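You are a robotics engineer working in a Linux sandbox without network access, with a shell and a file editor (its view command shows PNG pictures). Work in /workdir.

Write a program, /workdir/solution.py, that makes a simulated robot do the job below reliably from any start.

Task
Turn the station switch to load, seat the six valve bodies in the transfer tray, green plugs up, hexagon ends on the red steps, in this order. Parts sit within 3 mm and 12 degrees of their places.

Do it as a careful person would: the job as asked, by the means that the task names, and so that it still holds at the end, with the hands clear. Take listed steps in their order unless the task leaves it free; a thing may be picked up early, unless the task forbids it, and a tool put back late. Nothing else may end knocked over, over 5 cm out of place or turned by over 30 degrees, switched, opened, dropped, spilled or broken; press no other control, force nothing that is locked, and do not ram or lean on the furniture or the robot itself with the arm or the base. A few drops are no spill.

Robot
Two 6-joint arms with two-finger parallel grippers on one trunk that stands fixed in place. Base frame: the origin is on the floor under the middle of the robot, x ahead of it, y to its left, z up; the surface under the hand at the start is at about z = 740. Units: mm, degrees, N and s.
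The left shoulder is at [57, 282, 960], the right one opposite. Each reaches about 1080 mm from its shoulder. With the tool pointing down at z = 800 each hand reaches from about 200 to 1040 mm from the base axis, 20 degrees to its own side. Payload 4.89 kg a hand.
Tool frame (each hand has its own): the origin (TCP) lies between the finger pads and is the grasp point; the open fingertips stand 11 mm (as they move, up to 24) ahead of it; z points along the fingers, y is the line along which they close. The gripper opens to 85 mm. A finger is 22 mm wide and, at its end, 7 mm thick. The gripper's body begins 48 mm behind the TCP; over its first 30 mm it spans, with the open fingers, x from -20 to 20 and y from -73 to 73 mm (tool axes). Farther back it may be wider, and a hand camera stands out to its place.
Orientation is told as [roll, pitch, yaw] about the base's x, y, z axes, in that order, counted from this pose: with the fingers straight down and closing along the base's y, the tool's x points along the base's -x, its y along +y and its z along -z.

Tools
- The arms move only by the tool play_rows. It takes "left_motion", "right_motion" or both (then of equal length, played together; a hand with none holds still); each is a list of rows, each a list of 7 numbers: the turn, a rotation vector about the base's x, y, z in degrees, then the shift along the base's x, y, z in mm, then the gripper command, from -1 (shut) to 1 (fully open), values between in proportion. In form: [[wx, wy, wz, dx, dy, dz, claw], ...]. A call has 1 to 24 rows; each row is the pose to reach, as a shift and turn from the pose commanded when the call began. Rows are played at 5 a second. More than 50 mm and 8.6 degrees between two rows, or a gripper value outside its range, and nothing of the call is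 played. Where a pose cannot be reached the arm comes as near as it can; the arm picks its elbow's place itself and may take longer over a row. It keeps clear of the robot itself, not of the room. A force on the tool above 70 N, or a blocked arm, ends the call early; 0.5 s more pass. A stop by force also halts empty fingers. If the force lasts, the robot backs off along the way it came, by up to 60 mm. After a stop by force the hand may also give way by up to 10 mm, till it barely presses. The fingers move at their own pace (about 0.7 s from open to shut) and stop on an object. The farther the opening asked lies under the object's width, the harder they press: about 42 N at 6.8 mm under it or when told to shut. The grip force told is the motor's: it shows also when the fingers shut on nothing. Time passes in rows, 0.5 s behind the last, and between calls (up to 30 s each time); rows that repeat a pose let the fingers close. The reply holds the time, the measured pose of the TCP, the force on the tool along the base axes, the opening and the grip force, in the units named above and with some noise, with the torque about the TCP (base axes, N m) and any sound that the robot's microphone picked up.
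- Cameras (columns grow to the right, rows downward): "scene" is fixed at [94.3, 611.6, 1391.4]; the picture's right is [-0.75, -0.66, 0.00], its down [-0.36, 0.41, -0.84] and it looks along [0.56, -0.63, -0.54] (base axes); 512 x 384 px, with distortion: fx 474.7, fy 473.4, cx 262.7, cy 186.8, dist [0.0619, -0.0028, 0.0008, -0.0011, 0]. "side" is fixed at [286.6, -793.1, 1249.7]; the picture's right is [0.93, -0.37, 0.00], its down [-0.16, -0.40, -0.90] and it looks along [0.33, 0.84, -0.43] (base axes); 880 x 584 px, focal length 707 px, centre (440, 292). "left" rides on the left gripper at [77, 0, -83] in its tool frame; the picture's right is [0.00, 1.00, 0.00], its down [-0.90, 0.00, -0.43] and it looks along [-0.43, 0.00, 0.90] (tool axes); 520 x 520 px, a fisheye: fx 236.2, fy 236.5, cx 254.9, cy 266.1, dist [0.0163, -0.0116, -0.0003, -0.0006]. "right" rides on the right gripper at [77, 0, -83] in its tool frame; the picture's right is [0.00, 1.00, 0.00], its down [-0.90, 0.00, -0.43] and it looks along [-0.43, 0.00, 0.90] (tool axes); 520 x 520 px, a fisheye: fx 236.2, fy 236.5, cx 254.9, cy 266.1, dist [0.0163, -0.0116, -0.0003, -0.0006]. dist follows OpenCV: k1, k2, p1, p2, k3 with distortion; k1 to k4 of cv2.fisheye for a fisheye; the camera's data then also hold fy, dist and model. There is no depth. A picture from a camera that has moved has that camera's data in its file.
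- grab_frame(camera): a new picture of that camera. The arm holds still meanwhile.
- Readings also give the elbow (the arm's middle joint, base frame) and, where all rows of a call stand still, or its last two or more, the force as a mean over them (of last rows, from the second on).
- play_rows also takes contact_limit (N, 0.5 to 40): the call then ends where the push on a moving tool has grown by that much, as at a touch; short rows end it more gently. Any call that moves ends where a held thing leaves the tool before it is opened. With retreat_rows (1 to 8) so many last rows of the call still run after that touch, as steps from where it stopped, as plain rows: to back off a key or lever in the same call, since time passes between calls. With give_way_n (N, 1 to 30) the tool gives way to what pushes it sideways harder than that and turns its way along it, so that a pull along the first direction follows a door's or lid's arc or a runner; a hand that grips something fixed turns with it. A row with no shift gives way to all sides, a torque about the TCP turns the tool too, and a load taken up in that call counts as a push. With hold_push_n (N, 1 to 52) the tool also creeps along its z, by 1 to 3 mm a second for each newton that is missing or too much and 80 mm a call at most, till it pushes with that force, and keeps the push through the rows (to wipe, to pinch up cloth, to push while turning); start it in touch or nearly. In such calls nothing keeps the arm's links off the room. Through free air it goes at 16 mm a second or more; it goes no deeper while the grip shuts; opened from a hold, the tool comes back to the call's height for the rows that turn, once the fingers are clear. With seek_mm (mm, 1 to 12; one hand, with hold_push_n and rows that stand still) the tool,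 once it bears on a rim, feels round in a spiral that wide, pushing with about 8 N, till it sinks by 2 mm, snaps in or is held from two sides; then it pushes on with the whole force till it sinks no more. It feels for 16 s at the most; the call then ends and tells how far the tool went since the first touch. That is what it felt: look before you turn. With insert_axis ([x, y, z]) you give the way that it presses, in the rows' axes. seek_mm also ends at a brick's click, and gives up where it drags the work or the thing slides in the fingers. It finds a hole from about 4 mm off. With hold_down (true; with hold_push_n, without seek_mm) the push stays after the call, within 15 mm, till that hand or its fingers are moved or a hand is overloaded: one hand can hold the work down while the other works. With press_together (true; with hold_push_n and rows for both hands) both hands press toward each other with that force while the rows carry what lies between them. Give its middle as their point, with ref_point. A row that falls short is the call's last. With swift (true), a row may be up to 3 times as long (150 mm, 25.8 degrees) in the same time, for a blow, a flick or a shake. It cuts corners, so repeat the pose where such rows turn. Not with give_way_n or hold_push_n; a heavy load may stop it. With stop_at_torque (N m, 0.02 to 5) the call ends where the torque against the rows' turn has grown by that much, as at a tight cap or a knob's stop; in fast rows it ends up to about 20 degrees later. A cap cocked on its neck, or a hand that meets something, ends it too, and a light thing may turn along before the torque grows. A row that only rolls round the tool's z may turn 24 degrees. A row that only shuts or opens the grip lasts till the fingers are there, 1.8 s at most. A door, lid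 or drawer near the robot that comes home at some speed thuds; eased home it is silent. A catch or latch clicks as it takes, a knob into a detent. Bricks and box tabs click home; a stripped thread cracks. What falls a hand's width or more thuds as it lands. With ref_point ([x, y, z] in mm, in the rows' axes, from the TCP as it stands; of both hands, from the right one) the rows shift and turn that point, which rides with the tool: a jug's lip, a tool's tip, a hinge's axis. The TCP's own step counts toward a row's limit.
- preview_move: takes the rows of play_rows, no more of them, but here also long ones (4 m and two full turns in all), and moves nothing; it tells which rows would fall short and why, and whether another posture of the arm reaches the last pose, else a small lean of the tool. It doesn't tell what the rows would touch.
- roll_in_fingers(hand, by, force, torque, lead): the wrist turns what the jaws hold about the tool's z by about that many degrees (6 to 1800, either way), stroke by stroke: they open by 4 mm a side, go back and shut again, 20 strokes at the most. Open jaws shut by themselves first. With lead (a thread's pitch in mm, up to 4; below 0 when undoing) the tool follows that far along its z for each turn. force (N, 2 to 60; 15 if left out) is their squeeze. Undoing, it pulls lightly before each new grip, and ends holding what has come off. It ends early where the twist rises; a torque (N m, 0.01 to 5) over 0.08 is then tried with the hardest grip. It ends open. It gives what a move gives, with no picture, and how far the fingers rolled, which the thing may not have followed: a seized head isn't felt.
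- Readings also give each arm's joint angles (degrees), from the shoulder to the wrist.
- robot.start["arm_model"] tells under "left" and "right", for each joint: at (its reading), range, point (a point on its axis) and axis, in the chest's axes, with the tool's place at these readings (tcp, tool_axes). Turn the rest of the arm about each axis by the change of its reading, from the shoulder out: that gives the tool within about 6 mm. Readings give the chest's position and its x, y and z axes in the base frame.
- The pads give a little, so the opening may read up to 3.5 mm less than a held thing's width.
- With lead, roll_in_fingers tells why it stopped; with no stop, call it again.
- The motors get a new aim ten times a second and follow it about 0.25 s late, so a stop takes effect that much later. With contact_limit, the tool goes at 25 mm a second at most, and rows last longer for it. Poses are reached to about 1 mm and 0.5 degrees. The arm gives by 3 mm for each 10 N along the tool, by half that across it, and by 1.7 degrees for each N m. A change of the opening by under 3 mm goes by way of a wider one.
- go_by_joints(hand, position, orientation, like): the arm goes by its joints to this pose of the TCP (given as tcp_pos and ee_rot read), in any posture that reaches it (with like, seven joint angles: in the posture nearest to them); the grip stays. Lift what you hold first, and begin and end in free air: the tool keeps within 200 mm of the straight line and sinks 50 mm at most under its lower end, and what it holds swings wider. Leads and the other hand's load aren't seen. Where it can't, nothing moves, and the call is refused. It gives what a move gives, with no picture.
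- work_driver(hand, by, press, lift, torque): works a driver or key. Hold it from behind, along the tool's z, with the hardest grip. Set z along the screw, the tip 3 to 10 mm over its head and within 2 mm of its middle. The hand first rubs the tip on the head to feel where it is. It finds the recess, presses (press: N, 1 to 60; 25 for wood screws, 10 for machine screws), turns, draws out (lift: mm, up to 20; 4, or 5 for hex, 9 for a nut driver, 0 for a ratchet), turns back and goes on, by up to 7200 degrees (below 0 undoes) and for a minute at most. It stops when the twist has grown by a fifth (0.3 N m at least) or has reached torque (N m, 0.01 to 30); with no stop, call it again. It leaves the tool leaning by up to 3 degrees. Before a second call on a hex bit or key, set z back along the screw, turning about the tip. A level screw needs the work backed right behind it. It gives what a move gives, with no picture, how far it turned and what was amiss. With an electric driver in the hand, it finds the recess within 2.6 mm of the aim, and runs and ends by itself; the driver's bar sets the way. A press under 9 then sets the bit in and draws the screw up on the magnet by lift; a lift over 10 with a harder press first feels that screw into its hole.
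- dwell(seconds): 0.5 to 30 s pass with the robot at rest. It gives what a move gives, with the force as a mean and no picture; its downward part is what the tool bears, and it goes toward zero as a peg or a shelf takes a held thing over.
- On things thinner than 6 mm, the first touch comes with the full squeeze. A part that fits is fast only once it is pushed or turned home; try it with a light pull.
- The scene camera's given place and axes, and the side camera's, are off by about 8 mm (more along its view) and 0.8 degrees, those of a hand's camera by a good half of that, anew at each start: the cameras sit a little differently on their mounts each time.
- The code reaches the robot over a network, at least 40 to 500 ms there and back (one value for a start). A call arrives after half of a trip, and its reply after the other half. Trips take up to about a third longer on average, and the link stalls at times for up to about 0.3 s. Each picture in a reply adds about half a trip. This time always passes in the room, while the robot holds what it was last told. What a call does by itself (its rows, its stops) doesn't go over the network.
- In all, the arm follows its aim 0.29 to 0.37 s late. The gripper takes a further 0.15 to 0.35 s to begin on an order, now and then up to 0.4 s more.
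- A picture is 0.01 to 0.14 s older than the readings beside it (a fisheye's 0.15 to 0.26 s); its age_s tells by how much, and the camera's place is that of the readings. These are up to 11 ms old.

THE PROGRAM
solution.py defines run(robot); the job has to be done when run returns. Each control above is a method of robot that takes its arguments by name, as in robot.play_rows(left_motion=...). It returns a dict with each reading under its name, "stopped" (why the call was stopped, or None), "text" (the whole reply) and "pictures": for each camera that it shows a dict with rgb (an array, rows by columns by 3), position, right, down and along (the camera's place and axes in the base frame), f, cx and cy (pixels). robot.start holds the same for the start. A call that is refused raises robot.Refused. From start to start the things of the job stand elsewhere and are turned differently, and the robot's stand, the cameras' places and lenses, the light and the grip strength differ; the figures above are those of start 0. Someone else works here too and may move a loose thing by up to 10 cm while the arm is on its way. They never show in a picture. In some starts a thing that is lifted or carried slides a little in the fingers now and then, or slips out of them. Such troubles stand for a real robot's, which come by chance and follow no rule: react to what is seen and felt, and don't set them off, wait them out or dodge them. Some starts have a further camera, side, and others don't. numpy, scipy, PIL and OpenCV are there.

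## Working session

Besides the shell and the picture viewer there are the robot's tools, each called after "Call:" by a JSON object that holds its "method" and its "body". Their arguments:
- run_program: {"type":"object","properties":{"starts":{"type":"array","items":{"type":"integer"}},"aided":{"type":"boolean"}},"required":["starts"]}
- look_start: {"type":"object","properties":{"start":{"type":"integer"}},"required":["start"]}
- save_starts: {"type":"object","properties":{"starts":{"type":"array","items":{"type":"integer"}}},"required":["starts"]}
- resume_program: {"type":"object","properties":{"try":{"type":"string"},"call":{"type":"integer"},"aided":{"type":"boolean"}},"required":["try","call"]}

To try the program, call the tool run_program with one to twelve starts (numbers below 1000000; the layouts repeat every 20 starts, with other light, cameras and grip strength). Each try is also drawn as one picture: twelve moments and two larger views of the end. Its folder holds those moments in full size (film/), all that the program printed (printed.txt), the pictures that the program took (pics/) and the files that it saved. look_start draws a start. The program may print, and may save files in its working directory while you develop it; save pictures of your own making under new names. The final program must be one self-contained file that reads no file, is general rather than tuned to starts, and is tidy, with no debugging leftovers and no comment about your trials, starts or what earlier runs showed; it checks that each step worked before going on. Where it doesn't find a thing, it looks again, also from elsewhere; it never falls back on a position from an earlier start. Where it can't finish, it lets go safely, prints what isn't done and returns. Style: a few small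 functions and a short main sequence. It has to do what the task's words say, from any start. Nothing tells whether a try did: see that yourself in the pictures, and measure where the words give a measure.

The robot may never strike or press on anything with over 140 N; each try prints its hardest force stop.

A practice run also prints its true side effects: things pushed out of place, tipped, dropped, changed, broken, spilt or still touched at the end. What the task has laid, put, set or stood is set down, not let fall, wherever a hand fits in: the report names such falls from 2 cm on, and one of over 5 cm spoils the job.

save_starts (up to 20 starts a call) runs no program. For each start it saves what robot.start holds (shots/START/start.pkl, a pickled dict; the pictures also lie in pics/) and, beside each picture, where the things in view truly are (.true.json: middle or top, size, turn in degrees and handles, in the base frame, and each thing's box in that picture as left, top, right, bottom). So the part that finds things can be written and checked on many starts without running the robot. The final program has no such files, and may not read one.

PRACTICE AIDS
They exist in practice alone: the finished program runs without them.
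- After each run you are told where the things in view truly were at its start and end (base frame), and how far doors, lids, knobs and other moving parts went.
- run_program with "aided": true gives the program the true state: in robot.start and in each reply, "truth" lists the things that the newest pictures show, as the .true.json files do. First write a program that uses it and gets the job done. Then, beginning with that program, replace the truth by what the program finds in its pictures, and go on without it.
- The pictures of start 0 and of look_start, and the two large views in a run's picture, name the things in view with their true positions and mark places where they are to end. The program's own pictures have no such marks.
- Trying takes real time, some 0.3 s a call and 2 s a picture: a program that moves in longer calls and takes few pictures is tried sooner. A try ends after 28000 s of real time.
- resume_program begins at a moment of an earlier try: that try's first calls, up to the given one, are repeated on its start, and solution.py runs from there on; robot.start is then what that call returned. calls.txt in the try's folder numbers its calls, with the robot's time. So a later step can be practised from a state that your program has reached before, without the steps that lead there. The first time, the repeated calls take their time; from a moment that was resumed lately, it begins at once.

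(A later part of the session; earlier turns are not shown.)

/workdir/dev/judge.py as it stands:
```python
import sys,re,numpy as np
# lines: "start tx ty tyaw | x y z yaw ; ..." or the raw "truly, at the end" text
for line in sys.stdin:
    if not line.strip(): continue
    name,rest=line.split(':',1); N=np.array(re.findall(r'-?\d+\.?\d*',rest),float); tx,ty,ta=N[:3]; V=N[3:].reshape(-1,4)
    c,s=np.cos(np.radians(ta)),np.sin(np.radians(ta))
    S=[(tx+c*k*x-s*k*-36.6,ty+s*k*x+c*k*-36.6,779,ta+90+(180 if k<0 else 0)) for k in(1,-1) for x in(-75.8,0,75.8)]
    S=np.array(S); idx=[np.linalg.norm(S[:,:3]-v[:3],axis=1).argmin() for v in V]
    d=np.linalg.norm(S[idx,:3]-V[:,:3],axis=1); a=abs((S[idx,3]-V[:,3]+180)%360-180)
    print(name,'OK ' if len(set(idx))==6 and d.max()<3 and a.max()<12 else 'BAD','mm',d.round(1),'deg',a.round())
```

```bash
cd /workdir; python3 dev/judge.py <<'EOF'
84000: 593 106 -30; 611 137 779 -120; 677 99 779 -120; 574 74 779 60; 545 176 779 -120; 509 113 779 60; 638 36 779 60
84022: 623 244 138; 542 267 779 48; 704 219 779 -132; 598 216 779 49; 590 322 779 -132; 648 271 779 -132; 654 165 779 48
84044: 757 -14 147; 737 -45 779 56; 674 -3 779 57; 801 -87 779 57; 841 -26 779 -123; 714 58 779 -123; 778 17 779 -124
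84066: 775 66 -12; 693 46 779 78; 857 87 779 -102; 842 15 779 78; 768 30 779 79; 782 101 779 -102; 708 117 779 -102
84088: 731 43 -11; 723 6 779 78; 650 22 779 79; 739 79 779 -101; 664 94 779 -101; 814 64 779 -102; 799 -8 779 78
84111: 670 104 4; 747 72 779 93; 743 145 779 -86; 591 136 779 -86; 672 68 779 93; 596 63 779 94; 668 140 779 -87
84133: 801 68 -86; 760 142 779 4; 843 -7 779 -177; 765 66 779 4; 833 145 779 -177; 770 -11 779 4; 838 70 779 -177
84155: 628 94 -171; 633 58 779 98; 558 47 779 99; 698 142 779 -81; 708 70 779 99; 622 130 779 -81; 547 119 779 -81
84177: 722 85 -80; 685 79 779 10; 757 92 779 -170; 744 167 779 -170; 673 153 779 10; 771 17 779 -170; 699 4 779 10
84199: 788 23 -161; 848 83 779 -71; 871 14 779 110; 705 32 779 -71; 776 57 779 -71; 728 -37 779 110; 801 -12 779 109
EOF
echo; grep -c slipped runs/03[56]*/printed.txt | grep -v ':0'; cat runs/03[56]*/printed.txt | sort | uniq -c; cmp solution.py runs/036_start84044/solution.py && echo same build; head -12 runs/036_start84044/calls.txt | cut -c1-200
```

```text
84000 OK  mm [0.8 0.8 0.8 0.8 0.8 2.4] deg [0. 0. 0. 0. 0. 0.]
84022 OK  mm [0.6 1.5 0.9 1.2 0.5 1.4] deg [0. 0. 1. 0. 0. 0.]
84044 OK  mm [0.3 0.7 1.1 1.5 0.6 1.1] deg [1. 0. 0. 0. 0. 1.]
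84066 OK  mm [0.3 1.  0.7 0.6 1.  0.7] deg [0. 0. 0. 1. 0. 0.]
84088 OK  mm [1.5 0.6 1.  0.7 1.7 0.8] deg [1. 0. 0. 0. 1. 1.]
84111 OK  mm [1.4 0.8 1.1 0.8 1.2 0.8] deg [1. 0. 0. 1. 0. 1.]
84133 OK  mm [1.2 1.9 0.8 1.4 0.9 0.7] deg [0. 1. 0. 1. 0. 1.]
84155 OK  mm [0.7 1.3 0.9 0.7 0.3 0.8] deg [1. 0. 0. 0. 0. 0.]
84177 OK  mm [1.  1.2 1.3 0.4 0.4 0.1] deg [0. 0. 0. 0. 0. 0.]
84199 OK  mm [0.8 1.1 1.1 0.6 0.8 1.2] deg [0. 1. 0. 0. 1. 0.]

runs/035_start73045/printed.txt:1
runs/036_start84000/printed.txt:3
runs/036_start84044/printed.txt:6
runs/036_start84066/printed.txt:1
runs/036_start84088/printed.txt:3
runs/036_start84133/printed.txt:2
runs/036_start84177/printed.txt:3
     20 All six valves are seated.
      1 Looking again: something is in the way of the fingers
      3 Looking again: the fingers did not close on the valve as they should
     19 Looking again: the valve slipped out of the fingers
      7 Looking again: things do not lie as they did
     20 The switch is at LOAD.
      1 Trying again: the valve does not come to rest at its place
same build
1 1.6 s play_rows
2 2.0 s preview_move
3 4.3 s play_rows
4 4.6 s preview_move
5 6.2 s play_rows
6 7.5 s dwell
7 7.9 s grab_frame
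8 8.8 s preview_move
9 11.9 s play_rows
10 13.3 s dwell
11 13.6 s grab_frame
12 14.4 s preview_move
```

View /workdir/runs/036_start84044/film.png

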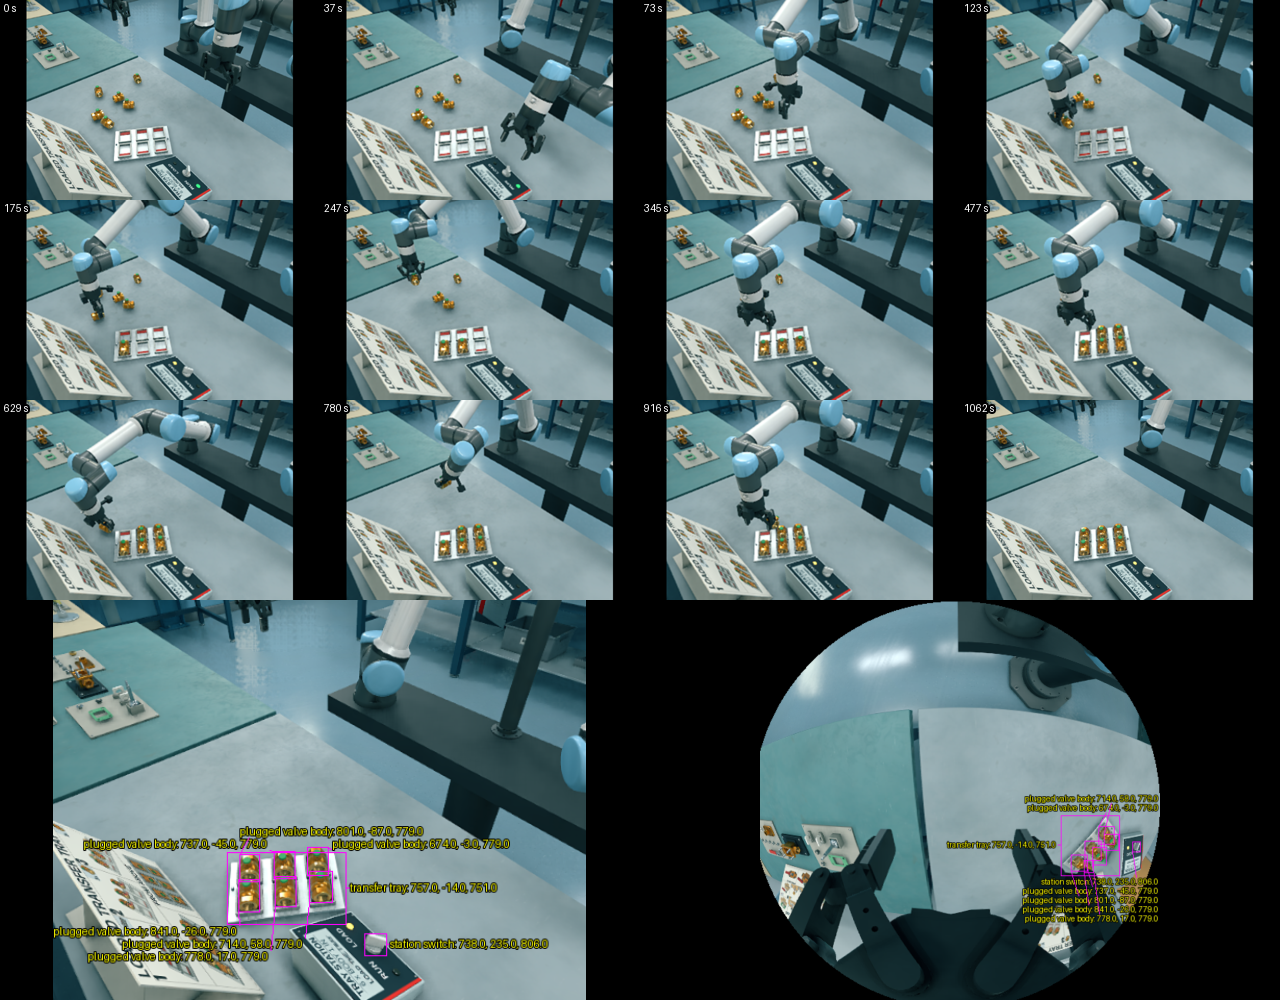

